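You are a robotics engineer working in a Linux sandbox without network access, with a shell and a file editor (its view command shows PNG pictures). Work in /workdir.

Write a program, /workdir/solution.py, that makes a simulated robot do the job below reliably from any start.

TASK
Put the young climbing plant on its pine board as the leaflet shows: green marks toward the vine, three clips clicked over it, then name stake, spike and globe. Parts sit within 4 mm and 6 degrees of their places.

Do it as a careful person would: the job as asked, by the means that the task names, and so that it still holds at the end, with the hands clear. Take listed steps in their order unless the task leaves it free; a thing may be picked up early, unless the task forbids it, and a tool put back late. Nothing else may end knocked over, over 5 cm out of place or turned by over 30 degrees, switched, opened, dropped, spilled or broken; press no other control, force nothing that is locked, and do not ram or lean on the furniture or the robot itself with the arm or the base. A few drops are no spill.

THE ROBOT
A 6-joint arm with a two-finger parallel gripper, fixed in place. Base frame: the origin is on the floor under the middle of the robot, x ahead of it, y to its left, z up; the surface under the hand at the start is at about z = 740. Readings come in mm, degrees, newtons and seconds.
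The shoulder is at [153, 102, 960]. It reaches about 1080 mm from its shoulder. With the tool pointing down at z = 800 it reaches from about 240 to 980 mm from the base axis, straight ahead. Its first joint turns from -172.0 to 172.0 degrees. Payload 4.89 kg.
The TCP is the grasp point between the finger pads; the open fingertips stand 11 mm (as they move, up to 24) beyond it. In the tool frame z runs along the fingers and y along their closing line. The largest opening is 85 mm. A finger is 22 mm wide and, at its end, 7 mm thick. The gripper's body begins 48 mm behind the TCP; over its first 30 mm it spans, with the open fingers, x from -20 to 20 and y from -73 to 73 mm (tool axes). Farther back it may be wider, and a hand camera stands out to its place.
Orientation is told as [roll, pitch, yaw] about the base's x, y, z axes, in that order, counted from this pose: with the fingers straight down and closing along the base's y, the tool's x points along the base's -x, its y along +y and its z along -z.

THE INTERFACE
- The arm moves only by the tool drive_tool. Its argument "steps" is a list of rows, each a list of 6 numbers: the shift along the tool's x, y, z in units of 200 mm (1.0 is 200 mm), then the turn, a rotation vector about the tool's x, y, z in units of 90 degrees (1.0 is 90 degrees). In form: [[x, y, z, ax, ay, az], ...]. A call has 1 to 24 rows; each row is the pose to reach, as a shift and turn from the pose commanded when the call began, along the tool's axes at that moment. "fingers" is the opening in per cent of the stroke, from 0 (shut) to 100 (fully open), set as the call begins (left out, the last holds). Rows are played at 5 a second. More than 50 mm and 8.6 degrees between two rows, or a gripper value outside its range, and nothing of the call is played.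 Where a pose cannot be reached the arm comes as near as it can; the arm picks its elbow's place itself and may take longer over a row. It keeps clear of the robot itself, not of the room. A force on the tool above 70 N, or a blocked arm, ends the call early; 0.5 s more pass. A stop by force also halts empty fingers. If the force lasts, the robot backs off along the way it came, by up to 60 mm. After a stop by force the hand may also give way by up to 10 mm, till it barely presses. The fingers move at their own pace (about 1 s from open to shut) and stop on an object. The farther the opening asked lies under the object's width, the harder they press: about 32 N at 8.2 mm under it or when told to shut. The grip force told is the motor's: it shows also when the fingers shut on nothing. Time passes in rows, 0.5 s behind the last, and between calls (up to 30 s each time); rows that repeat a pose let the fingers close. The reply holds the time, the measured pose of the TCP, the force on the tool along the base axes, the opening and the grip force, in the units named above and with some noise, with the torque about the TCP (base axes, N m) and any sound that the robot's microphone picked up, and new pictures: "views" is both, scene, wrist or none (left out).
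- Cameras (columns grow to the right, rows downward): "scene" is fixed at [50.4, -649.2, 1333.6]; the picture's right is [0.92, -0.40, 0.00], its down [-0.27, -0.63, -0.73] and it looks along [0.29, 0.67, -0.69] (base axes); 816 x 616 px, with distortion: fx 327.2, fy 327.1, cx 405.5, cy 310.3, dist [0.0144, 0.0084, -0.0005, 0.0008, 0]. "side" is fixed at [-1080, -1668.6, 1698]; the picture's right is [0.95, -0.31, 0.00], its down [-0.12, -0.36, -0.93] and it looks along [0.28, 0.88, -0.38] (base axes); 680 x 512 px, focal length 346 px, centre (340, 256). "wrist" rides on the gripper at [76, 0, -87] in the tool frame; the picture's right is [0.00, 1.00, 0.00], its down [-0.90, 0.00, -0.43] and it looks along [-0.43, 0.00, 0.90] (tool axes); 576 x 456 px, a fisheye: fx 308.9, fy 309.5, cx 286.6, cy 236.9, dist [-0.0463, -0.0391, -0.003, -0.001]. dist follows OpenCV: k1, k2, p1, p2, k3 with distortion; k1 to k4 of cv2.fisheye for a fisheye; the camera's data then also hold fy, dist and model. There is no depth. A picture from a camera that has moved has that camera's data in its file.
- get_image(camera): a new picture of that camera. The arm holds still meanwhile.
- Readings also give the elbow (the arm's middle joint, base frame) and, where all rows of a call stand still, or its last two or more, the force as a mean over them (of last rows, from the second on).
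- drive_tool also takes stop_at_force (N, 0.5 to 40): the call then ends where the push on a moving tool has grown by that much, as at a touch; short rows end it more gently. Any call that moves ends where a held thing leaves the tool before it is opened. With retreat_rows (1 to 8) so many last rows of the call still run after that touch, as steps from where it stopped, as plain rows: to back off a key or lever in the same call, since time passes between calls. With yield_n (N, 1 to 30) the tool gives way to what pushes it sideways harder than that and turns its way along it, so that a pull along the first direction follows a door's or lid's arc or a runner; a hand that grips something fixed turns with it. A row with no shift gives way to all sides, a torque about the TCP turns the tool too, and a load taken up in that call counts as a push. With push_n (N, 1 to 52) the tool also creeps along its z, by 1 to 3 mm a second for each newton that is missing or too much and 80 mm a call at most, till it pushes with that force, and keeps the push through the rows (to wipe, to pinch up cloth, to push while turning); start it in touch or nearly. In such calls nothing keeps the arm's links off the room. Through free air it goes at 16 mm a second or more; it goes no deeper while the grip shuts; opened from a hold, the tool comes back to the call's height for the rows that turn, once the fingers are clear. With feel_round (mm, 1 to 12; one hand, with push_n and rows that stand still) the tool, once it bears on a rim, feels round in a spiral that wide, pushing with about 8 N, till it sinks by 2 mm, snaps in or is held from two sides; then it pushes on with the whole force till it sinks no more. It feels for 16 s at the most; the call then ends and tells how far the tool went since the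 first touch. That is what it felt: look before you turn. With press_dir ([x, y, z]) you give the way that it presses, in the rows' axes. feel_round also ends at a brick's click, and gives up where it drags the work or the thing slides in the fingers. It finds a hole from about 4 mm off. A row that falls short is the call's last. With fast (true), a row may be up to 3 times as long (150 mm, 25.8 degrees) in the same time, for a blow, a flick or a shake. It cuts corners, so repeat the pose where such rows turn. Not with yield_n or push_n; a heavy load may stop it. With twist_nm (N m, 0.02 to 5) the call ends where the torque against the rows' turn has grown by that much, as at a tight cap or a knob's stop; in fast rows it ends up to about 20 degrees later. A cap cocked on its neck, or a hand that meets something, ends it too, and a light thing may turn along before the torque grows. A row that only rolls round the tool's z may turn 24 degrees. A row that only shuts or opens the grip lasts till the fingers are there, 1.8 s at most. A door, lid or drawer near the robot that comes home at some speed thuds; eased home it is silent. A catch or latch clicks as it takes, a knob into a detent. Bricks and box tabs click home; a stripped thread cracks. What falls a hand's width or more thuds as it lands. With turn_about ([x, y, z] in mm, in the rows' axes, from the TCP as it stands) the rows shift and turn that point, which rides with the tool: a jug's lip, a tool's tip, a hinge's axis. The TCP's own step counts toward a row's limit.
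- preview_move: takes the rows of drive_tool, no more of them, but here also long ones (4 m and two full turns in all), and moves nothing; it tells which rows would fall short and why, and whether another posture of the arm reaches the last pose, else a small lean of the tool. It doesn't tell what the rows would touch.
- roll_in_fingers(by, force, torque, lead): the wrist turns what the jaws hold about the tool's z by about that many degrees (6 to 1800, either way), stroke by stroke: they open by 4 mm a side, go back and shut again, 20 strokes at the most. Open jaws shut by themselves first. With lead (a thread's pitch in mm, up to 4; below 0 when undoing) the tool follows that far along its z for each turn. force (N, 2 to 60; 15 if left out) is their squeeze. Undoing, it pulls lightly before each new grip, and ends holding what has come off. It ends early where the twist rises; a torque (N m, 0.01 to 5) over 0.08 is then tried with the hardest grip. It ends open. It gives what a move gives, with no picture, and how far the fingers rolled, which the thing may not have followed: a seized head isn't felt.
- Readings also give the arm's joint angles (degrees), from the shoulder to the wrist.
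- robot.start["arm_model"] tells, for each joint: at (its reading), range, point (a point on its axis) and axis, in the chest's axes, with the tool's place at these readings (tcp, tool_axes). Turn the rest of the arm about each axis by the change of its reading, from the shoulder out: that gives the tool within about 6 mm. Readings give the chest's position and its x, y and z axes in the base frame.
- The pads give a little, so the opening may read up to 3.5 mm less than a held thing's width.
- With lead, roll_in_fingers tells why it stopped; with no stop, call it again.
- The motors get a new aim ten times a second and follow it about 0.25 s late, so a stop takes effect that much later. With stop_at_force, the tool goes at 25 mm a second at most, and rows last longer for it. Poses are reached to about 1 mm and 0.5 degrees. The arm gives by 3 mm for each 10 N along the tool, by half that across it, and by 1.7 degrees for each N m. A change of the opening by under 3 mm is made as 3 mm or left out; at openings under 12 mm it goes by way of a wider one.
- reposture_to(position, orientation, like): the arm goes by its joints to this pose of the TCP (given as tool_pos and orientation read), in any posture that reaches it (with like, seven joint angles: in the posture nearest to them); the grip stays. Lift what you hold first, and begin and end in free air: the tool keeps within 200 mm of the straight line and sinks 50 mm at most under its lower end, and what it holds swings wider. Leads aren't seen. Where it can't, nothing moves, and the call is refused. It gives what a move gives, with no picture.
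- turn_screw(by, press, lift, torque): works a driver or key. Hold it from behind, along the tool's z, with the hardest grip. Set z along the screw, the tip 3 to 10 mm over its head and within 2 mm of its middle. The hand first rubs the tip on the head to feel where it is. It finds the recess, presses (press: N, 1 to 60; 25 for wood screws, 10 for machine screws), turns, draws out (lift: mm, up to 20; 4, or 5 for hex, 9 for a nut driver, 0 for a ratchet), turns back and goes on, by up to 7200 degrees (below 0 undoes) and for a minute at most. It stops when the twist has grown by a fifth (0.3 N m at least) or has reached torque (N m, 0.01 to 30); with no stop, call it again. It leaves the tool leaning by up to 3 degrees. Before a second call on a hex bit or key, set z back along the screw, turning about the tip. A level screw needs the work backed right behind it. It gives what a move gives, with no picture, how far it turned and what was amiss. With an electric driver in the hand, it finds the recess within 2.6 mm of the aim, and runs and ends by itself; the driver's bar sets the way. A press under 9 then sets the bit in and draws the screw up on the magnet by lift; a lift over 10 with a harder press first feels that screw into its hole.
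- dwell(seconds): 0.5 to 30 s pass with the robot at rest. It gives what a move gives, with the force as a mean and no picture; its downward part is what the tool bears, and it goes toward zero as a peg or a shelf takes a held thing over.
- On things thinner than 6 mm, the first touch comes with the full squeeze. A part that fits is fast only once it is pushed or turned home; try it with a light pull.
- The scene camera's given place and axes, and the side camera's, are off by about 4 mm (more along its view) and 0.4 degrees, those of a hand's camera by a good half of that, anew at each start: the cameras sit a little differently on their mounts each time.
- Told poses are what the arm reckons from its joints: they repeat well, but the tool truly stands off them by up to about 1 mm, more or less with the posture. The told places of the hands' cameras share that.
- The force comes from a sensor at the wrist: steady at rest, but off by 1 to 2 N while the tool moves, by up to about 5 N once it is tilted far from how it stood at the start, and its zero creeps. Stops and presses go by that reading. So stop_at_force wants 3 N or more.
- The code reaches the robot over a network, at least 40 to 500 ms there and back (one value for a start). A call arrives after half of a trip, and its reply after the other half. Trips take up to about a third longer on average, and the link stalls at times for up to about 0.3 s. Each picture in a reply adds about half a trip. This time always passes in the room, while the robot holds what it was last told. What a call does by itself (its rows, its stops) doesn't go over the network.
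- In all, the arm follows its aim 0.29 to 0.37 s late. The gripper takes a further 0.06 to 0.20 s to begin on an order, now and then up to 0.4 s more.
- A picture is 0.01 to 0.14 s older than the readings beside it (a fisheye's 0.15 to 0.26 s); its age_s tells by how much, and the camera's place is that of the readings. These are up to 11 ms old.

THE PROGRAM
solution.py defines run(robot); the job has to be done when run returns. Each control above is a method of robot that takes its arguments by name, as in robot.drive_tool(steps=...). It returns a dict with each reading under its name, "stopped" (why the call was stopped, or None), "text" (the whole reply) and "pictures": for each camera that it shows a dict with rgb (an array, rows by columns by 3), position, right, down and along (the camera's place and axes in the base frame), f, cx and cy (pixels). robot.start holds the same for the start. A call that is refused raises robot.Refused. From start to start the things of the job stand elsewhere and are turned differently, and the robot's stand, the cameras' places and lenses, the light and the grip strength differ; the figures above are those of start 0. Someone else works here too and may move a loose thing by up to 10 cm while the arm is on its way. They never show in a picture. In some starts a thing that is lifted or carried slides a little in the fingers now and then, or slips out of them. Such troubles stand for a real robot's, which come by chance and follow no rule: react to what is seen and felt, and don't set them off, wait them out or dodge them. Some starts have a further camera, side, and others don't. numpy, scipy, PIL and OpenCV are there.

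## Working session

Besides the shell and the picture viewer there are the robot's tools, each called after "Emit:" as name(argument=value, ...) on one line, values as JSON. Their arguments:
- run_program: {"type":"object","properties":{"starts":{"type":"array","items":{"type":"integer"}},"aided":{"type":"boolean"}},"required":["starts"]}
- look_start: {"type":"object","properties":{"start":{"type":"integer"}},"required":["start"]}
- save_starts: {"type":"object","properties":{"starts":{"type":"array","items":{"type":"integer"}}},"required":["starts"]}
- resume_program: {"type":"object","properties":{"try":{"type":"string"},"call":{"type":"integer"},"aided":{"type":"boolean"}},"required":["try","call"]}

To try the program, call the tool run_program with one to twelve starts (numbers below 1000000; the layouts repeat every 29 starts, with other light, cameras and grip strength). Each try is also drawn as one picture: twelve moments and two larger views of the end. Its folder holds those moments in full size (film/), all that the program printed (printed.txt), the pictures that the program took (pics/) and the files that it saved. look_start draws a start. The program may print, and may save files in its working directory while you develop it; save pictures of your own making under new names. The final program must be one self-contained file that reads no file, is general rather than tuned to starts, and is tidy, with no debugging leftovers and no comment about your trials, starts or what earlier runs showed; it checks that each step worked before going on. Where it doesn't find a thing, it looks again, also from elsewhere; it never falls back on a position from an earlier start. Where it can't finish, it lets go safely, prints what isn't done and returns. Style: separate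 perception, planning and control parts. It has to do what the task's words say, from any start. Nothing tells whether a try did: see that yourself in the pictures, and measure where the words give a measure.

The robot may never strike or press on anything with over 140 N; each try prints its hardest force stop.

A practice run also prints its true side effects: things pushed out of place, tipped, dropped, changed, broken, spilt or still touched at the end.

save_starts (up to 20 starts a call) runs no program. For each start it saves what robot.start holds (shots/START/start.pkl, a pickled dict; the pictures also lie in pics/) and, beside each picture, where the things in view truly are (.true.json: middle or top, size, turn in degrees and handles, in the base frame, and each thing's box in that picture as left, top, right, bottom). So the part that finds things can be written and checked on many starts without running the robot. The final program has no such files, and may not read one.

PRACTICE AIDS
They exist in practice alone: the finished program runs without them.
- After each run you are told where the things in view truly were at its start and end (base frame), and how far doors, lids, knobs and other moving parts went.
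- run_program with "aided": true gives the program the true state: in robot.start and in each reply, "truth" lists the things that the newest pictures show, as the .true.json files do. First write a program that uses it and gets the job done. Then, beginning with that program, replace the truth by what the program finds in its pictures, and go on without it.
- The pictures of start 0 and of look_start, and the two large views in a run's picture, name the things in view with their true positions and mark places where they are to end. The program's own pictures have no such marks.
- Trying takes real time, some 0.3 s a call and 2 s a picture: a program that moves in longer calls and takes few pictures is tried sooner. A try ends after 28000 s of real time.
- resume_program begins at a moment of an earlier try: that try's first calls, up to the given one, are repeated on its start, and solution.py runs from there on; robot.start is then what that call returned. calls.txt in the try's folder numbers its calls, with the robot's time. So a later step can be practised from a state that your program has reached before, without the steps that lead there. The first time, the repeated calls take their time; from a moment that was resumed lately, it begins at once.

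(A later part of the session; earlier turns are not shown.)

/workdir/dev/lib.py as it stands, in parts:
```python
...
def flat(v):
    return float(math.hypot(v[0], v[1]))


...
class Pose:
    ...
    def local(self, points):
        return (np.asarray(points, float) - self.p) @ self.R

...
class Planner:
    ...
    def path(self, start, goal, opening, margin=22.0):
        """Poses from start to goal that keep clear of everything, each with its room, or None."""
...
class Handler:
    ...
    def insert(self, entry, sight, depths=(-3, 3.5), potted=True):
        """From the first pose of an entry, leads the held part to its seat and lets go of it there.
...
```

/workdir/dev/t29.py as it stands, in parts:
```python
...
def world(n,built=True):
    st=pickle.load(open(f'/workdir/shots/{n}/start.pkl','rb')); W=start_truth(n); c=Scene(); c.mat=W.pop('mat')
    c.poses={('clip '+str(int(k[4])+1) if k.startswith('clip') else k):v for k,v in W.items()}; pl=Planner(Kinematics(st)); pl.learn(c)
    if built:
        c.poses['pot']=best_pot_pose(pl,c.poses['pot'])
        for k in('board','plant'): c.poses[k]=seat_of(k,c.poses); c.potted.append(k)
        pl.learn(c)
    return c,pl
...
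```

```bash
cd /workdir && cat dev/log.py dev/mklog.py dev/mk.sh dev/fake.py dev/vt.py dev/t29.py dev/t30.py
```

```text
# ---------------------------------------------------------------- development logging
import pickle, sys, time, base64, traceback
np.set_printoptions(precision=1, suppress=True, linewidth=200)
class D: calls=0; truth=None; meta={}; job=None; t=0; fmax=0
KEY={'pot':('nursery',(0,0,62.5)),'board':('pine',(0,0,200)),'plant':('climbing',(8,0,169)),'stake':('name',(0,0,44)),'spike':('spike',(0,0,39)),'globe':('globe',(0,0,48)),'clip':('clip',(0,0,0))}
def err(name,pose):
    k,c=KEY[kind_of(name)]; c=pose(c); T=[t for t in D.truth or [] if k in t['name']]
    if not T: return f'at{c.round(0)}'
    t=min(T,key=lambda t:np.linalg.norm(c-t['centre'])); e=c-t['centre']; kind=kind_of(name)
    yaw=wrap(pose.yaw-90-t['yaw']); tl=pose.tilt
    if kind=='board' and pose.tilt>45: yaw=wrap(bearing(pose.R[:,2])-90-t['yaw'])
    if kind in('board','clip'): tl=90-tl
    return f'e{e} y{(yaw+90)%180-90 if kind not in ROUND else 0:.1f} t{tl:.0f}/{t["tilt"]}'
def where(n=4,skip=2):
    f=sys._getframe(skip); out=[]
    while f:
        if f.f_code.co_name not in('w','<genexpr>','attempt','work','run','_run','play','picture','look','<module>') and 'solution' in f.f_code.co_filename: out.append(f.f_code.co_name)
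        f=f.f_back
    return '<'.join(out[:n])
def L(*a): print(f'[{D.calls} {D.t:.0f}s]',*a,flush=True)
class Spy:
    def __init__(s,r): s.r=r; s.start=r.start; s.Refused=r.Refused
    def __getattr__(s,name):
        def w(**k):
            r=getattr(s.r,name)(**k); D.calls+=1; D.t=r.get('time_s',D.t)
            if name=='get_image':
                D.truth=r.get('truth'); j=D.job; rep={**j.arm.reply,**r}
                D.meta[D.calls]=dict(tool_pos=rep['tool_pos'],orientation=rep['orientation'],grip=rep['grip_width'],truth=D.truth,where=where(),state=state(j))
                pickle.dump(D.meta,open('meta.pkl','wb'))
            else:
                heard=[l for l in r['text'].splitlines() if l.startswith('heard')]; F=np.array(r['force'])
                if r['stopped'] or heard or 'stop_at_force' in k or ('fingers' in k and len(k.get('steps',()))==4) or np.linalg.norm(F-D.f0)>3.5:
                    L(' move',where(3),'F',F,'w',r['grip_width'],'g',r['grasp_force'],'p',r['tool_pos'],(r['stopped'] or '')[:70],*heard)
                D.f0=F
            return r
        return w
D.f0=np.zeros(3)
def pk(P): return None if P is None else (P.p,P.R)
def up(x): return None if x is None else Pose(*x)
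def state(j):
    s=j.scene; return dict(mat=pk(s.mat),poses={k:pk(v) for k,v in s.poses.items()},potted=list(s.potted),held=s.held,hold=pk(s.hold),mount=pk(j.lens.mount),cast=j.lens.cast,done=list(j.done),hub=j.planner.kin.hub,aim=pk(j.arm.aim),hw=j.arm.held_width,calls=D.calls)
def spy(cls,name,report):
    old=getattr(cls,name)
    def w(s,*a,**k):
        r=old(s,*a,**k); report(s,r,*a,**k); return r
    setattr(cls,name,w)
_fit=fit_shape
def fit_shape(*a,**k):
    r=_fit(*a,**k); D.best=max(getattr(D,'best',(0,0)),(round(r.shares[-1],2),int(r.counts[-1]))); return r
def last():
    b=getattr(D,'best',0); D.best=(0,0); return f'{b[0]}/{b[1]}' if b else ''
spy(Scene,'track',lambda s,r,name,*a,**k:L('track',name,'ok' if r else 'NO',last(),err(name,s.poses[name]),where(2,3)))
spy(Scene,'find',lambda s,r,name,*a,**k:L('find',name,'ok' if r else 'NO',last(),err(name,s.poses[name]) if r else '',where(2,3)))
def _weighed(s,r,v):
    d=D.hold.inverse()@s.hold; L('weigh',s.held,'ok' if r else 'NO',last(),err(s.held,v.tool@s.hold),'d',np.r_[d.p,vec_of(d.R)],where(2,3))
spy(Scene,'weigh',_weighed)
spy(Scene,'lifted',lambda s,r,n,h:setattr(D,'hold',h))
spy(Job,'sits',lambda s,r,name,*a:L('SITS',name,r,np.array(misfit(name,s.scene.poses)) if name in s.scene.poses else ''))
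spy(Job,'find_bench',lambda s,r:L('mount',s.lens.mount.p,vec_of(s.lens.mount.R).round(2).tolist(),'mat',s.scene.mat.p,round(s.scene.mat.yaw,1)))
_pick=Handler.pick
def pick(s,name,views,options):
    st,g,r=options[0]; G=GRASPS[kind_of(name)]; L('PICK',name,G.index(g) if g in G else f's{SHIFTING_GRASPS.index(g)}',f'tilt {st.tilt:.0f} room {r:.0f}'); r=_pick(s,name,views,options); r or L('PICK FAILED'); return r
Handler.pick=pick
_attempt=Job.attempt
def attempt(s,label,*a):
    if label in s.done: return
    D.meta['step '+label]=state(s); L('=====',label,f'cpu {time.process_time():.0f}'); _attempt(s,label,*a)
Job.attempt=attempt
_init=Job.__init__
def init(s,robot):
    st=STATE and pickle.loads(base64.b64decode(STATE))
    if st: robot.start={**robot.start,'chest position':st['hub'],'arm_model':{'point':[np.zeros(3)]}}
    _init(s,robot); D.job=s
    if st:
        c=s.scene; c.mat=up(st['mat']); c.poses={k:up(v) for k,v in st['poses'].items()}; c.potted=st['potted']; c.held=st['held']; c.hold=D.hold=up(st['hold'])
        s.lens.mount=up(st['mount']); s.lens.cast=st['cast']; s.done=st['done']; s.arm.aim=up(st['aim']); s.arm.held_width=st['hw']; D.calls=st['calls']
Job.__init__=init
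_run=run
def run(robot):
    try: _run(Spy(robot))
    except Exception: traceback.print_exc(file=sys.stdout)
    pickle.dump(D.meta,open('meta.pkl','wb')); L('END',f'cpu {time.process_time():.0f}')
STATE=None
# mklog.py [run folder, step]: solution.py with logging, optionally set to resume at a step
import sys,pickle,base64,glob
s=''.join(open(f).read() for f in sorted(glob.glob('/workdir/src/*.py')))
open('/workdir/dev/full.py','w').write(s)
s+=open('/workdir/dev/log.py').read()
if len(sys.argv)>1:
    m=pickle.load(open(f'/workdir/runs/{sys.argv[1]}/meta.pkl','rb')); k=sys.argv[2]
    st=m[int(k)]['state'] if k.isdigit() else m['step '+k]; print('resume at call',st['calls'])
    s+=f'STATE={base64.b64encode(pickle.dumps(st))!r}\n'
open('/workdir/solution.py','w').write(s)
#!/bin/bash
# mk.sh [experiment]: dev/lib.py and solution.py from src/
cd /workdir; cat $(ls src/[0-8]*.py) dev/devlib.py > dev/lib.py
if [ -n "$1" ]; then cat dev/lib.py dev/$1.py > solution.py; else cat src/*.py > solution.py; fi
# dry run with true poses instead of pictures: python3 dev/fake.py START...
import sys,pickle,os,json,time; sys.path[:0]=['/workdir','/workdir/dev']
import numpy as np, solution as S, lib
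from scipy.spatial.transform import Rotation
V='-v' in sys.argv
class Fake:
    class Refused(Exception): pass
    def __init__(s,n):
        s.start=pickle.load(open(f'/workdir/shots/{n}/start.pkl','rb')); s.r=dict(s.start,stopped=None); s.r['pictures']={'wrist':{}}
        W=lib.true_poses(json.load(open(f'/workdir/shots/{n}/pics/000_scene.true.json'))['things']); W={k:S.Pose(v.p,v.R) for k,v in W.items()}
        s.mat=W.pop('mat'); s.W={('clip '+str(int(k[4])+1) if k.startswith('clip') else k):v for k,v in W.items()}
        s.P=S.Pose(s.r['tool_pos'],Rotation.from_euler('xyz',s.r['orientation'],degrees=True).as_matrix()@S.TOOL_DOWN); s.K=S.Kinematics(s.start); s.calls=s.pics=0; s.low=[]
    def drive_tool(s,steps,fingers=None,**k):
        last=s.P; s.calls+=1; f=sys._getframe(2); names=[]
        while f: names.append(f.f_code.co_name); f=f.f_back
        for r in steps:
            P=s.P.nudged(np.array(r)*([200]*3+[90]*3)); g=last.gap_to(P); assert g[0]<=50 and g[1]<=8.6,g; last=P
            if s.K.joints(P) is None: s.low.append('REACH '+'/'.join(names[:3]))
        text=''; sc=s.job.scene
        if 'insert' in names and k.get('stop_at_force') and sc.held not in S.CLIPS:
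            fl=sys._getframe(3).f_locals; z=fl['seat'].local((P@sc.hold).p)[2]
            if z<0: P=P.shifted(-z*S.Z)
        s.P=P; s.r=dict(s.r,tool_pos=P.p.round(1).tolist(),orientation=Rotation.from_matrix(P.R@S.TOOL_DOWN).as_euler('xyz',degrees=True).round(1).tolist(),time_s=round(s.r['time_s']+0.2*len(steps)+0.8,1))
        if fingers is not None:
            w=fingers*.85; fl=sys._getframe(3).f_locals
            if names[1]=='pick' and w<fl['grasp'].width: w=fl['grasp'].width
            if names[1]=='turn_pot': w=max(w,4.8)
            if names[1]=='click' and w<50: text='heard: snap'
            s.r['grip_width']=w
        s.r['text']=text
        return s.r
    def get_image(s,camera): s.pics+=1; return dict(s.r,text='')
class View:
    def __init__(s,pic,lens,tool,opening): s.tool=tool
def dry(n):
    f=Fake(n); S.View=View; S.find_mat=lambda v:(f.mat,1); S.colour_cast=lambda *a:0; C=S.Scene
    C.fit_mat=C.follow=lambda *a:None; C.weigh=C.track=lambda *a:True; C.shows=lambda *a:1
    def find(s,name,views,near=None):
        if name in f.W: s.poses[name]=f.W[name]
        return name in f.W
    C.find=find; C.fit_resting=lambda s,name,v,g,*a,**k:S.Sighting(g,[1],[99])
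    ev=[]
    class J(S.Job):
        def set_aside(s,name,views): ev.append('aside '+name); super().set_aside(name,views)
        def pick(s,name,views,options):
            st,g,r=options[0]; G=S.GRASPS[S.kind_of(name)]; ev.append(f'{name[:2]}{name[5:]}:{G.index(g) if g in G else "s"}{"b" if st.tilt>1 else ""}/{r:.0f}'); return super().pick(name,views,options)
        def look_at(s,*a):
            v=super().look_at(*a)
            if v is None: ev.append(f'NOVIEW {a[4:]}')
            return v
    j=f.job=J(f); t=time.process_time()
    try: j.work()
    except S.Trouble as e: print('FAILED',e)
    j.withdraw()
    print(n,f'{f.calls}c {f.pics}p {f.r["time_s"]:.0f}s cpu {time.process_time()-t:.0f}',' '.join(e for e in ev if not e.startswith('aside cl')),set(f.low) or '',flush=True)
for n in sys.argv[1:]:
    if n!='-v': dry(int(n))
import sys,glob,json,time; sys.path.insert(0,'/workdir/dev')
from lib import *
np.set_printoptions(precision=2,suppress=True,linewidth=170)
def loadv(f,lens):
    d=pickle.load(open(f,'rb'))
    tool=Pose(d['tool_pos'],Rotation.from_euler('xyz',d['orientation'],degrees=True).as_matrix()@TOOL_DOWN)
    v=View(d,lens,tool,d['grip']); v.truth=d.get('truth'); v.raw=d['rgb']; v.name=f.split('/')[-1]; return v
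def start_truth(n): return true_poses(json.load(open(f'/workdir/shots/{n}/pics/000_scene.true.json'))['things'])
def setcast(lens,views,M):
    P=M(box_points((-140,-400,0),(140,400,0.01),20))[None]; t=[]
    for v in views:
        px=v.project(P); ok=v.read(v.open_area,px)>0.9; t.append(np.log(v.read(v.rgb,px)[ok]+14))
    t=np.vstack(t); lens.cast=np.median(t-t.mean(1,keepdims=True),axis=0)
def draw(v,shape,pose,screens=(),size=300,pad=15):
    m=Matches(v,shape,pose,list(screens),2)
    if not m.count: return np.zeros((size,size,3),np.uint8)
    lo,hi=m.pixels.min(0),m.pixels.max(0); c=(lo+hi)/2; s=size/(max(hi-lo)+2*pad)
    A=np.array([[s,0,size/2-s*c[0]],[0,s,size/2-s*c[1]]]); im=cv2.warpAffine(np.ascontiguousarray(v.raw[:,:,::-1]),A,(size,size),flags=cv2.INTER_CUBIC)
    ok=((np.abs(m.offsets)<1.2)*m.merits).max(1)>0.15
    for p,o,cr in zip(m.pixels,ok,m.creases): cv2.circle(im,tuple(np.round((p@A[:,:2].T+A[:,2])*16).astype(int)),16,((0,255,255) if cr else (255,255,0)) if o else (0,0,255),-1,cv2.LINE_AA,4)
    cv2.putText(im,f'{v.name[:-4]} {m.share():.2f}',(2,12),0,0.42,(255,0,255),1); return im
def sheet(ims,cols,out='/workdir/v/a.png'):
    while len(ims)%cols: ims.append(np.zeros_like(ims[0]))
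    cv2.imwrite(out,np.vstack([np.hstack(ims[i:i+cols]) for i in range(0,len(ims),cols)]))
def delta(A,B): D=A.inverse()@B; return np.r_[D.p,vec_of(D.R)]
def resid(views,shape,pose,screens=()):
    R={}
    for v in views:
        m=Matches(v,shape,pose,list(screens),3)
        if not m.count: continue
        g,t=m.pull(np.zeros(m.count),1.0); sc=np.linalg.norm(pose(m.points)-v.pose.p,axis=1)/309
        for k in set(m.materials):
            r=(m.materials==k)&(t>0.5)&~m.creases; R.setdefault(k,[]).extend((g*sc)[r])
    return {str(k):(round(float(np.median(v)),2),round(float(np.std(v)),2)) for k,v in R.items() if len(v)}
def run_lens(n):
    x,c=pickle.load(open('/workdir/dev/mounts.pkl','rb'))[n]; l=Lens(); l.mount=Pose(x[:3],rot_vec(x[3:])); l.cast=c; return l
def why(pl,pose,opening,ignore=()):
    q=pl.kin.joints(pose)
    if q is None:
        k=copy.copy(pl.kin); k.LOW=np.full(6,-999); k.HIGH=np.full(6,999); q=k.joints(pose); return f'kin {None if q is None else q.round(0)}'
    o=copy.copy(pl); out={}
    o.things={'x':Blob([(9e3,0,0)],1)}; out['base']=o.room(pose,opening,ignore); o.mat=None; o.floor=749.01; out['self']=o.room(pose,opening,ignore); o.mat=pl.mat; o.floor=pl.floor
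    for n,t in pl.things.items():
        o.things={n:t}; r=o.room(pose,opening,ignore)
        if r<out['base']-1e-6: out[n]=r
    return ' '.join(f'{k}:{v:.0f}' for k,v in out.items() if v<15)
def up(x): return None if x is None else Pose(*x)
class Run:
    def __init__(s,name):
        s.dir=glob.glob(f'/workdir/runs/{name}*')[0]; s.meta=pickle.load(open(s.dir+'/meta.pkl','rb')); s.n=int(s.dir.split('start')[-1]); s.keys=[k for k in s.meta if isinstance(k,int)]
        s.lens=Lens(); st=s.meta[s.keys[-1]]['state']; s.lens.mount=up(st['mount']); s.lens.cast=st['cast']; s.first=s.keys[0]
        have=sorted(int(f.split('/')[-1].split('_')[0]) for f in glob.glob(s.dir+'/pics/*_wrist.png')); s.file=dict(zip(s.keys,have[-len(s.keys):]))
    def view(s,k):
        m=s.meta[k]; f=f'{s.dir}/pics/{s.file[k]:03d}_wrist'; d=json.load(open(f+'.json')); d['rgb']=cv2.imread(f+'.png')[:,:,::-1].copy()
        tool=Pose(m['tool_pos'],Rotation.from_euler('xyz',m['orientation'],degrees=True).as_matrix()@TOOL_DOWN)
        v=View(d,s.lens,tool,m['grip']); v.truth=m['truth']; v.raw=d['rgb']; v.name=f'{k}.pkl'; v.where=m['where']; return v
    def scene(s,k):
        st=s.meta[k]['state'] if isinstance(k,int) else s.meta['step '+k]; c=Scene(); c.mat=up(st['mat']); c.poses={k:up(v) for k,v in st['poses'].items()}; c.potted=list(st['potted']); c.held=st['held']; c.hold=up(st['hold']); return c
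    def after(s,k): return s.scene(min(x for x in s.keys if x>k))
KEY={'pot':('nursery',(0,0,62.5)),'board':('pine',(0,0,200)),'plant':('climbing',(8,0,169)),'stake':('name',(0,0,44)),'spike':('spike',(0,0,39)),'globe':('globe',(0,0,48)),'clip':('clip',(0,0,0))}
def terr(name,pose,truth):
    k,c=KEY[kind_of(name)]; c=pose(c); T=[t for t in truth or [] if k in t['name']]
    if not T: return None
    t=min(T,key=lambda t:np.linalg.norm(c-t['centre'])); return c-t['centre']
def overlay(v,things,scale=1.5):
    im=cv2.resize(np.ascontiguousarray(v.raw[:,:,::-1]),None,fx=scale,fy=scale,interpolation=cv2.INTER_CUBIC)
    for i,(shape,pose) in enumerate(things):
        m=Matches(v,shape,pose,[t for j,t in enumerate(things) if j!=i],2)
        if not m.count: continue
        ok=((np.abs(m.offsets)<1.2)*m.merits).max(1)>0.15
        for p,o in zip(m.pixels,ok): cv2.circle(im,tuple(np.round(((p+.5)*scale-.5)*16).astype(int)),18,(255,255,0) if o else (0,0,255),-1,cv2.LINE_AA,4)
    cv2.putText(im,v.name[:-4],(2,14),0,0.5,(255,0,255),1); return im
import sys; sys.path.insert(0,'/workdir/dev')
from vt import *
def world(n,built=True):
    st=pickle.load(open(f'/workdir/shots/{n}/start.pkl','rb')); W=start_truth(n); c=Scene(); c.mat=W.pop('mat')
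    c.poses={('clip '+str(int(k[4])+1) if k.startswith('clip') else k):v for k,v in W.items()}; pl=Planner(Kinematics(st)); pl.learn(c)
    if built:
        c.poses['pot']=best_pot_pose(pl,c.poses['pot'])
        for k in('board','plant'): c.poses[k]=seat_of(k,c.poses); c.potted.append(k)
        pl.learn(c)
    return c,pl
if __name__=='__main__':
  for n in map(int,sys.argv[1:]):
    c,pl=world(n); print('==',n,'mat',c.mat.p[:2],round(c.mat.yaw),'pot',c.mat.local(c.poses['pot'].p)[:2],round(flat(c.poses['pot'].p)))
    for k in CLIPS:
        P=c.poses[k]; o=pick_options(pl,k,P,GRASPS['clip']); s=pick_options(pl,k,P,SHIFTING_GRASPS)
        print(k,c.mat.local(P.p),'r',round(flat(P.p)),'yaw',round(wrap(P.yaw-c.mat.yaw)),'tilt',round(P.tilt),len(o),len(s))
        if not o and not s:
            for i in (0,2,4,6,7,8,10,14,16):
                g=SHIFTING_GRASPS[i]; print('     ',i,[why(pl.supposing(**{k:None}),t,g.spread) for t in(P@g.pose,P@g.standoff,(P@g.pose).shifted(50*Z))])
import sys; sys.path.insert(0,'/workdir/dev')
from t29 import *
c,pl=world(14); P=c.poses['spike']; print('14 spike',c.mat.local(P.p),P.p,flat(P.p),'axis',wrap(bearing(P.R[:,2])-bearing(P.p)),P.tilt,c.mat.yaw,c.mat.p)
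for st in STANCES['spike']:
    g=GRASPS['spike'][0]; t=P@st@g.pose
    if t.R[2,2]<-0.55: print(round(st.yaw),t.R[:,2],[why(pl.supposing(spike=None),x,g.spread) for x in (t,P@st@g.standoff)])
c,pl=world(15,False); c.poses['pot']=best_pot_pose(pl,c.poses['pot']); pl.learn(c); P=c.poses['board']; print('15 board',P((0,0,170)),flat(P((0,0,170))),wrap(bearing(-P.R[:,2])-bearing(P((0,0,170)))))
for g in GRASPS['board']: print([why(pl.supposing(board=None),x,g.spread) for x in (P@g.pose,P@g.standoff,(P@g.pose).shifted(50*Z))])
for n in (13,20,21):
  c,pl=world(n); P=c.poses['stake']; print(n,'stake',flat(P.p),wrap(P.yaw-bearing(P.p)))
  for st,g,r in pick_options(pl.supposing(spike=None),'stake',P,GRASPS['stake'])[:3]: print('   ',st.tilt,GRASPS['stake'].index(g),r,pl.kin.joints(P@st@g.pose))
```

```bash
cd /workdir && export OMP_NUM_THREADS=1 && dev/mk.sh && cat > dev/t31.py <<'E'
import sys; sys.path.insert(0,'/workdir/dev')
from t29 import *
for n in range(29):
    c,pl=world(n,False); m=c.mat
    print(n,'mat',m.p[:2].round(0),round(m.yaw),'| '+' '.join(f'{k[:2]}{k[5:]}({m.local(P.p)[0]:.0f},{m.local(P.p)[1]:.0f},r{flat(P.p):.0f}{"" if P.tilt<3 or k=="board" else ",T%d"%P.tilt})' for k,P in c.poses.items() if k!='board'))
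E
python3 dev/t31.py; python3 dev/t29.py 8 20 21 24; python3 dev/t30.py
```

```text
0 mat [ 536. -278.] -1 | po(45,-1,r645) pl(31,249,r573) st(-95,-351,r763) sp(135,-200,r823) gl(-3,-275,r765) cl1(-56,-120,r621) cl2(-51,-206,r682) cl3(-167,-174,r579,T21)
1 mat [704.  50.] 44 | po(46,-67,r785) pl(31,249,r607) st(-90,-350,r922) sp(-1,-186,r837) gl(109,-281,r981) cl1(-154,-36,r625) cl2(-118,-388,r942) cl3(6,-246,r888)
2 mat [659. -58.] 45 | po(68,-95,r778) pl(31,250,r524) st(-96,-349,r917) sp(-134,-30,r611) gl(75,-261,r916) cl1(-62,-247,r837) cl2(-142,-361,r913) cl3(-156,-263,r815)
3 mat [ 717. -102.] 43 | po(45,0,r753) pl(31,250,r578) st(-92,-350,r984) sp(-94,-111,r765) gl(109,-316,r1045) cl1(-42,-217,r883) cl2(-146,-317,r933) cl3(87,-112,r866)
4 mat [697. -34.] 47 | po(73,-4,r750) pl(31,251,r558) st(-88,-350,r954) sp(-156,45,r570) gl(41,-345,r1006) cl1(138,-222,r958) cl2(-133,-267,r861) cl3(-150,-345,r928)
5 mat [664. -57.] 45 | po(47,-1,r697) pl(31,250,r529) st(-91,-350,r924) sp(67,-124,r805) gl(43,-400,r1025) cl1(-138,-187,r755) cl2(-47,139,r532) cl3(-171,-257,r809)
6 mat [715. -43.] 45 | po(66,-4,r764) pl(31,249,r581) st(-94,-351,r965) sp(-60,-225,r866) gl(128,-263,r1001) cl1(-34,226,r539) cl2(-35,-136,r803) cl3(110,-136,r891)
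7 mat [ 687. -119.] 0 | po(53,-43,r758) pl(32,249,r731) st(-94,-351,r757) sp(-108,-46,r602) gl(1,-395,r859) cl1(-88,-411,r800) cl2(-66,-267,r731) cl3(-108,-217,r669)
8 mat [681. -79.] 47 | po(67,-23,r744) pl(32,249,r533) st(-95,-351,r955) sp(-21,-174,r822) gl(60,-391,r1052) cl1(-150,143,r483) cl2(-79,-237,r854) cl3(99,-167,r879)
9 mat [690. 284.] 0 | po(64,-40,r792) pl(31,251,r898) st(-87,-350,r607) sp(-153,-49,r586) gl(40,-364,r734) cl1(-66,141,r755) cl2(-156,78,r645) cl3(-111,-420,r595)
10 mat [673. -68.] 47 | po(44,-1,r705) pl(31,249,r527) st(-95,-349,r942) sp(137,-235,r947) gl(117,-316,r1004) cl1(-21,-210,r843) cl2(7,-148,r803) cl3(-170,-304,r875,T12)
11 mat [730. -59.] 46 | po(74,-23,r798) pl(31,249,r588) st(-93,-350,r989) sp(11,-247,r942) gl(-42,-352,r1011) cl1(-150,-301,r922) cl2(-145,-97,r736) cl3(-63,-278,r935)
12 mat [ 529. -160.] 0 | po(70,-38,r631) pl(31,250,r567) st(-91,-350,r672) sp(-93,-294,r629) gl(21,-385,r774) cl1(145,-246,r787) cl2(-4,-221,r649) cl3(-82,-430,r740,T4)
13 mat [ 734. -132.] 44 | po(53,-50,r818) pl(31,252,r585) st(-87,-349,r1016) sp(-88,-294,r964) gl(137,-324,r1092) cl1(118,76,r766) cl2(-33,-204,r904) cl3(-80,-163,r847)
14 mat [ 529. -260.] 0 | po(46,0,r631) pl(31,250,r560) st(-91,-350,r751) sp(-82,-418,r813,T82) gl(40,-338,r825) cl1(-51,-149,r629) cl2(-16,-239,r716) cl3(-133,-181,r593)
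15 mat [629. -22.] 45 | po(80,16,r676) pl(31,250,r505) st(-91,-350,r878) sp(81,-159,r802) gl(-4,-313,r882) cl1(-168,-344,r846,T14) cl2(-50,-242,r798) cl3(143,-208,r880)
16 mat [558. 186.] 47 | po(81,3,r659) pl(31,251,r549) st(-87,-350,r764) sp(-40,-176,r660) gl(47,-336,r836) cl1(11,-236,r739) cl2(-112,-85,r546) cl3(-137,-221,r629)
17 mat [425. 469.] 47 | po(44,-1,r677) pl(32,249,r713) st(-95,-351,r638) sp(70,-161,r719) gl(-1,-409,r748) cl1(-57,163,r602) cl2(-34,128,r615) cl3(-172,-392,r599,T18)
18 mat [ 429. -560.] 0 | po(81,-54,r798) pl(31,250,r555) st(-91,-350,r971) sp(1,-201,r874) gl(105,-268,r985) cl1(-44,122,r583) cl2(-151,-125,r739) cl3(-52,-148,r802)
19 mat [670. -66.] 44 | po(80,-66,r776) pl(31,251,r536) st(-87,-350,r932) sp(-40,-195,r812) gl(99,-323,r993) cl1(-160,-406,r960,T4) cl2(-79,-117,r725) cl3(-135,-63,r650)
20 mat [ 735. -128.] 45 | po(47,1,r773) pl(31,250,r585) st(-91,-350,r1018) sp(-128,-27,r704) gl(73,-281,r1023) cl1(-27,-139,r850) cl2(30,-105,r850) cl3(-123,-230,r894)
21 mat [ 796. -116.] 45 | po(45,-1,r832) pl(31,250,r647) st(-93,-350,r1067) sp(8,-166,r947) gl(-11,-306,r1060) cl1(109,-118,r964) cl2(-144,-337,r1038) cl3(-55,-124,r879)
22 mat [533. -66.] 1 | po(67,-41,r609) pl(32,249,r589) st(-91,-350,r613) sp(26,-218,r630) gl(66,-352,r735) cl1(129,-244,r734) cl2(-120,-93,r444) cl3(-60,-310,r609)
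23 mat [700. -22.] 45 | po(47,1,r732) pl(31,250,r572) st(-91,-349,r943) sp(31,-117,r808) gl(50,-397,r1051) cl1(-57,-243,r863) cl2(-120,-22,r642) cl3(-136,-279,r861)
24 mat [661. -70.] 47 | po(56,-21,r715) pl(32,249,r515) st(-95,-350,r932) sp(-161,-315,r879) gl(23,-253,r891) cl1(45,-153,r815) cl2(-119,-405,r977) cl3(-154,-126,r701)
25 mat [683. -67.] 44 | po(51,-38,r748) pl(31,249,r549) st(-94,-350,r941) sp(-145,-23,r623) gl(87,-324,r1000) cl1(-146,-86,r678) cl2(-138,-403,r976) cl3(101,-250,r947)
26 mat [ 531. -164.] 2 | po(50,-40,r617) pl(30,250,r560) st(-92,-350,r687) sp(33,-234,r696) gl(-18,-404,r775) cl1(-94,-255,r614) cl2(-48,-202,r613) cl3(-138,-378,r682)
27 mat [722. -48.] 45 | po(62,8,r760) pl(31,251,r586) st(-88,-350,r975) sp(88,-175,r915) gl(-2,-250,r925) cl1(-96,-197,r833) cl2(-161,10,r621,T21) cl3(-25,-127,r809)
28 mat [558. 191.] 45 | po(66,13,r644) pl(31,250,r561) st(-91,-351,r751) sp(-57,-218,r671) gl(73,-358,r862) cl1(-64,-398,r806) cl2(88,-187,r762) cl3(-32,-126,r629)
== 8 mat [680.92 -78.5 ] 47 pot [ 66.84 -22.55] 744
clip 1 [-150.26  142.81    7.  ] r 483 yaw 141 tilt 0 0 16
clip 2 [ -79.32 -236.79    7.  ] r 854 yaw 122 tilt 0 0 20
clip 3 [  99.28 -167.32    7.  ] r 879 yaw 139 tilt 0 0 0
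      0 ['base:4 self:4 holder 4:-1', 'board:14 plant:3', 'board:14 plant:6']
      2 ['base:4 self:4', 'kin None', 'plant:0']
      4 ['base:4 self:4 pot:-6 plant:-7 holder 4:-6', 'pot:-9 plant:-22', 'pot:3 plant:-34']
      6 ['base:2 self:2', 'plant:-5', 'plant:-1']
      7 ['base:2 self:2', 'plant:-5', 'plant:-1']
      8 ['kin None', 'kin None', 'kin None']
      10 ['base:2 self:2 pot:1', 'pot:12 plant:-30', 'pot:11 plant:-35']
      14 ['kin None', 'kin None', 'kin None']
      16 ['base:3 self:3 pot:-24 plant:-12 spike:2 holder 4:-8', 'pot:-16 plant:-7', 'pot:-9 plant:1']
== 20 mat [ 734.57 -128.42] 45 pot [46.56  0.7 ] 773
clip 1 [ -26.98 -139.31    7.  ] r 850 yaw -23 tilt 0 3 22
clip 2 [  29.59 -105.37    7.  ] r 850 yaw -19 tilt 0 0 0
      0 ['base:4 self:4 pot:-11 plant:-16', 'pot:-8 plant:5', 'pot:-10 plant:2']
      2 ['base:4 self:4 pot:-11 plant:-0', 'pot:-7 plant:10', 'pot:-12 plant:6']
      4 ['base:4 self:4 pot:-8 board:-14 plant:-22', 'pot:-5 board:-6 plant:-45', 'pot:-9 board:-14 plant:-43']
      6 ['base:2 self:2 pot:-12 plant:-11', 'pot:-9', 'pot:-8 plant:11']
      7 ['base:2 self:2 pot:-12 plant:-11', 'pot:-9', 'pot:-8 plant:11']
      8 ['base:2 self:2 pot:-8', 'pot:-9', 'pot:-4 plant:15']
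      10 ['base:2 self:2 pot:-9 board:-8 plant:-12', 'pot:-9 board:-14 plant:-45', 'pot:-8 board:-8 plant:-34']
      14 ['base:3 self:3 pot:-7 clip 1:2', 'pot:-7 spike:1', 'pot:-12 plant:7']
      16 ['kin None', 'kin None', 'kin None']
clip 3 [-123.14 -229.82    7.  ] r 894 yaw 151 tilt 0 0 20
== 21 mat [ 795.57 -116.42] 45 pot [45.15 -0.72] 832
clip 1 [ 108.79 -118.1     7.  ] r 964 yaw -99 tilt 0 0 0
      0 ['base:4 self:4 pot:-8 board:-18 plant:-22', 'board:-18 plant:-44', 'board:-18 plant:-37']
      2 ['base:4 self:4 pot:-11 board:-36 plant:-41', 'pot:-8 board:-22 plant:-42', 'pot:-2 board:-36 plant:-34']
      4 ['kin None', 'kin None', 'kin None']
      6 ['base:2 self:2 pot:-12 board:-33 plant:-40', 'pot:3 board:-33 plant:-44', 'pot:1 board:-33 plant:-41']
      7 ['base:2 self:2 pot:-7 board:-33 plant:-40', 'pot:3 board:-33 plant:-44', 'pot:1 board:-33 plant:-41']
      8 ['base:2 self:2 pot:-20 board:-21 plant:-26', 'pot:-9 board:-7 plant:-43', 'pot:-9 board:-21 plant:-41']
      10 ['kin None', 'kin None', 'kin None']
      14 ['base:3 self:3 pot:-27 board:-1 plant:-44', 'pot:-17 board:1 plant:-38', 'pot:-13 board:-1 plant:-33']
      16 ['kin None', 'kin None', 'kin None']
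clip 2 [-144.36 -337.3     7.  ] r 1038 yaw 28 tilt 0 0 0
      0 ['kin None', 'kin None', 'kin None']
      2 ['kin None', 'kin None', 'kin None']
      4 ['kin None', 'kin None', 'kin None']
      6 ['kin None', 'kin None', 'kin None']
      7 ['kin None', 'kin None', 'kin None']
      8 ['kin None', 'kin None', 'kin None']
      10 ['kin None', 'kin None', 'kin None']
      14 ['kin None', 'kin None', 'kin None']
      16 ['kin None', 'kin None', 'kin None']
clip 3 [ -54.55 -124.46    7.  ] r 879 yaw -171 tilt 0 0 19
== 24 mat [660.92 -69.5 ] 47 pot [ 55.58 -20.74] 715
clip 1 [  44.61 -152.67    7.  ] r 815 yaw 62 tilt 0 0 0
      0 ['base:4 self:4 pot:-7 plant:-25', 'plant:4', 'plant:-5']
      2 ['base:4 self:4 globe:-5 holder 4:2', '', '']
      4 ['base:4 self:4 pot:-25 board:-44 plant:-41', 'pot:-9 board:-45 plant:-44', 'pot:-1 board:-42 plant:-47']
      6 ['base:2 self:2 plant:-5 holder 4:-10', '', 'plant:12']
      7 ['base:2 self:2 pot:-13 plant:-5 holder 4:-10', '', 'plant:12']
      8 ['base:2 self:2 holder 4:-8', 'globe:11', '']
      10 ['base:2 self:2 pot:-15 board:-25 plant:-21 holder 4:-6', 'pot:8 board:-38 plant:-47', 'pot:7 board:-25 plant:-38']
      14 ['base:3 self:3 globe:-13 holder 4:-5', 'globe:-5', 'globe:11']
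      16 ['base:3 self:3 pot:-27 board:-12 plant:-44', 'pot:-13 board:-5 plant:-27', 'pot:-16 board:-12 plant:-47']
clip 2 [-119.16 -405.2     7.  ] r 977 yaw -143 tilt 0 0 2
clip 3 [-153.99 -125.92    7.  ] r 701 yaw -24 tilt 0 4 29
14 spike [ -81.69 -418.47   -0.43] [ 447.31 -678.47  748.57] 812.6555792975176 axis -29.396176829143997 82.0 0.0 [ 529. -260.  749.]
0 [-0.04  0.6  -0.8 ] ['kin None', 'kin None']
15 [ 0.14  0.62 -0.77] ['kin None', 'kin None']
30 [ 0.31  0.64 -0.7 ] ['kin None', 'kin None']
45 [ 0.45  0.66 -0.59] ['kin None', 'kin None']
-45 [-0.54  0.59 -0.59] ['kin None', 'kin None']
-30 [-0.4   0.59 -0.7 ] ['kin None', 'kin None']
-15 [-0.22  0.59 -0.77] ['kin None', 'kin None']
15 board [424.21  27.79 767.  ] 425.12227421343414 -48.747632267080746
['base:5 self:5', 'kin [  13.   28.  159.  214.  127. -131.]', 'kin [   5.   28.  157.  218.  123. -140.]']
['base:5 self:5', 'kin [   5.   26.  157.  216.  123. -140.]', 'kin [   5.   28.  157.  218.  123. -140.]']
['base:5 self:5', 'kin [  17.   27.  159.  211.  128. -127.]', 'kin [   8.   27.  158.  216.  124. -137.]']
['base:5 self:5', 'kin [   8.   26.  158.  215.  124. -137.]', 'kin [   8.   27.  158.  216.  124. -137.]']
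['base:15 self:15', 'kin [  16.   24.  159.  209.  128. -128.]', 'kin [   7.   24.  158.  214.  124. -138.]']
['base:15 self:15', 'kin [   7.   23.  158.  212.  124. -138.]', 'kin [   7.   24.  158.  214.  124. -138.]']
13 stake 1016.1358176936782 69.9094062634359
    0.0 0 46.40427095062274 [-48.43  80.33  16.72  93.59  35.07 -94.23]
    0.0 2 40.50685775292118 [-49.84  81.81  18.16  91.8   25.27 -99.02]
    6.000000000000026 0 44.761926720692465 [-48.49  73.87  31.86 108.17  34.82 -94.33]
20 stake 1018.0 70.60853213057351
    6.000000000000026 0 44.691072561895375 [-48.13  74.75  29.77 106.04  34.79 -95.46]
    0.0 2 40.50685775292118 [ -49.46   83.89   13.47   87.9    25.37 -100.46]
    6.000000000000026 1 45.28794180844646 [-46.29  72.93  29.26 106.9   44.88 -91.82]
21 stake 1067.440396462491 68.75539013127982
    6.000000000000026 6 40.847079901218386 [-44.8   80.61  22.89 123.69  36.29 -72.59]
    6.000000000000026 7 39.94889699789301 [-42.99  79.54  19.36 116.59  46.44 -73.33]
    6.000000000000026 8 36.050860490261016 [-46.21  84.66  21.21 130.1   26.29 -69.8 ]
```

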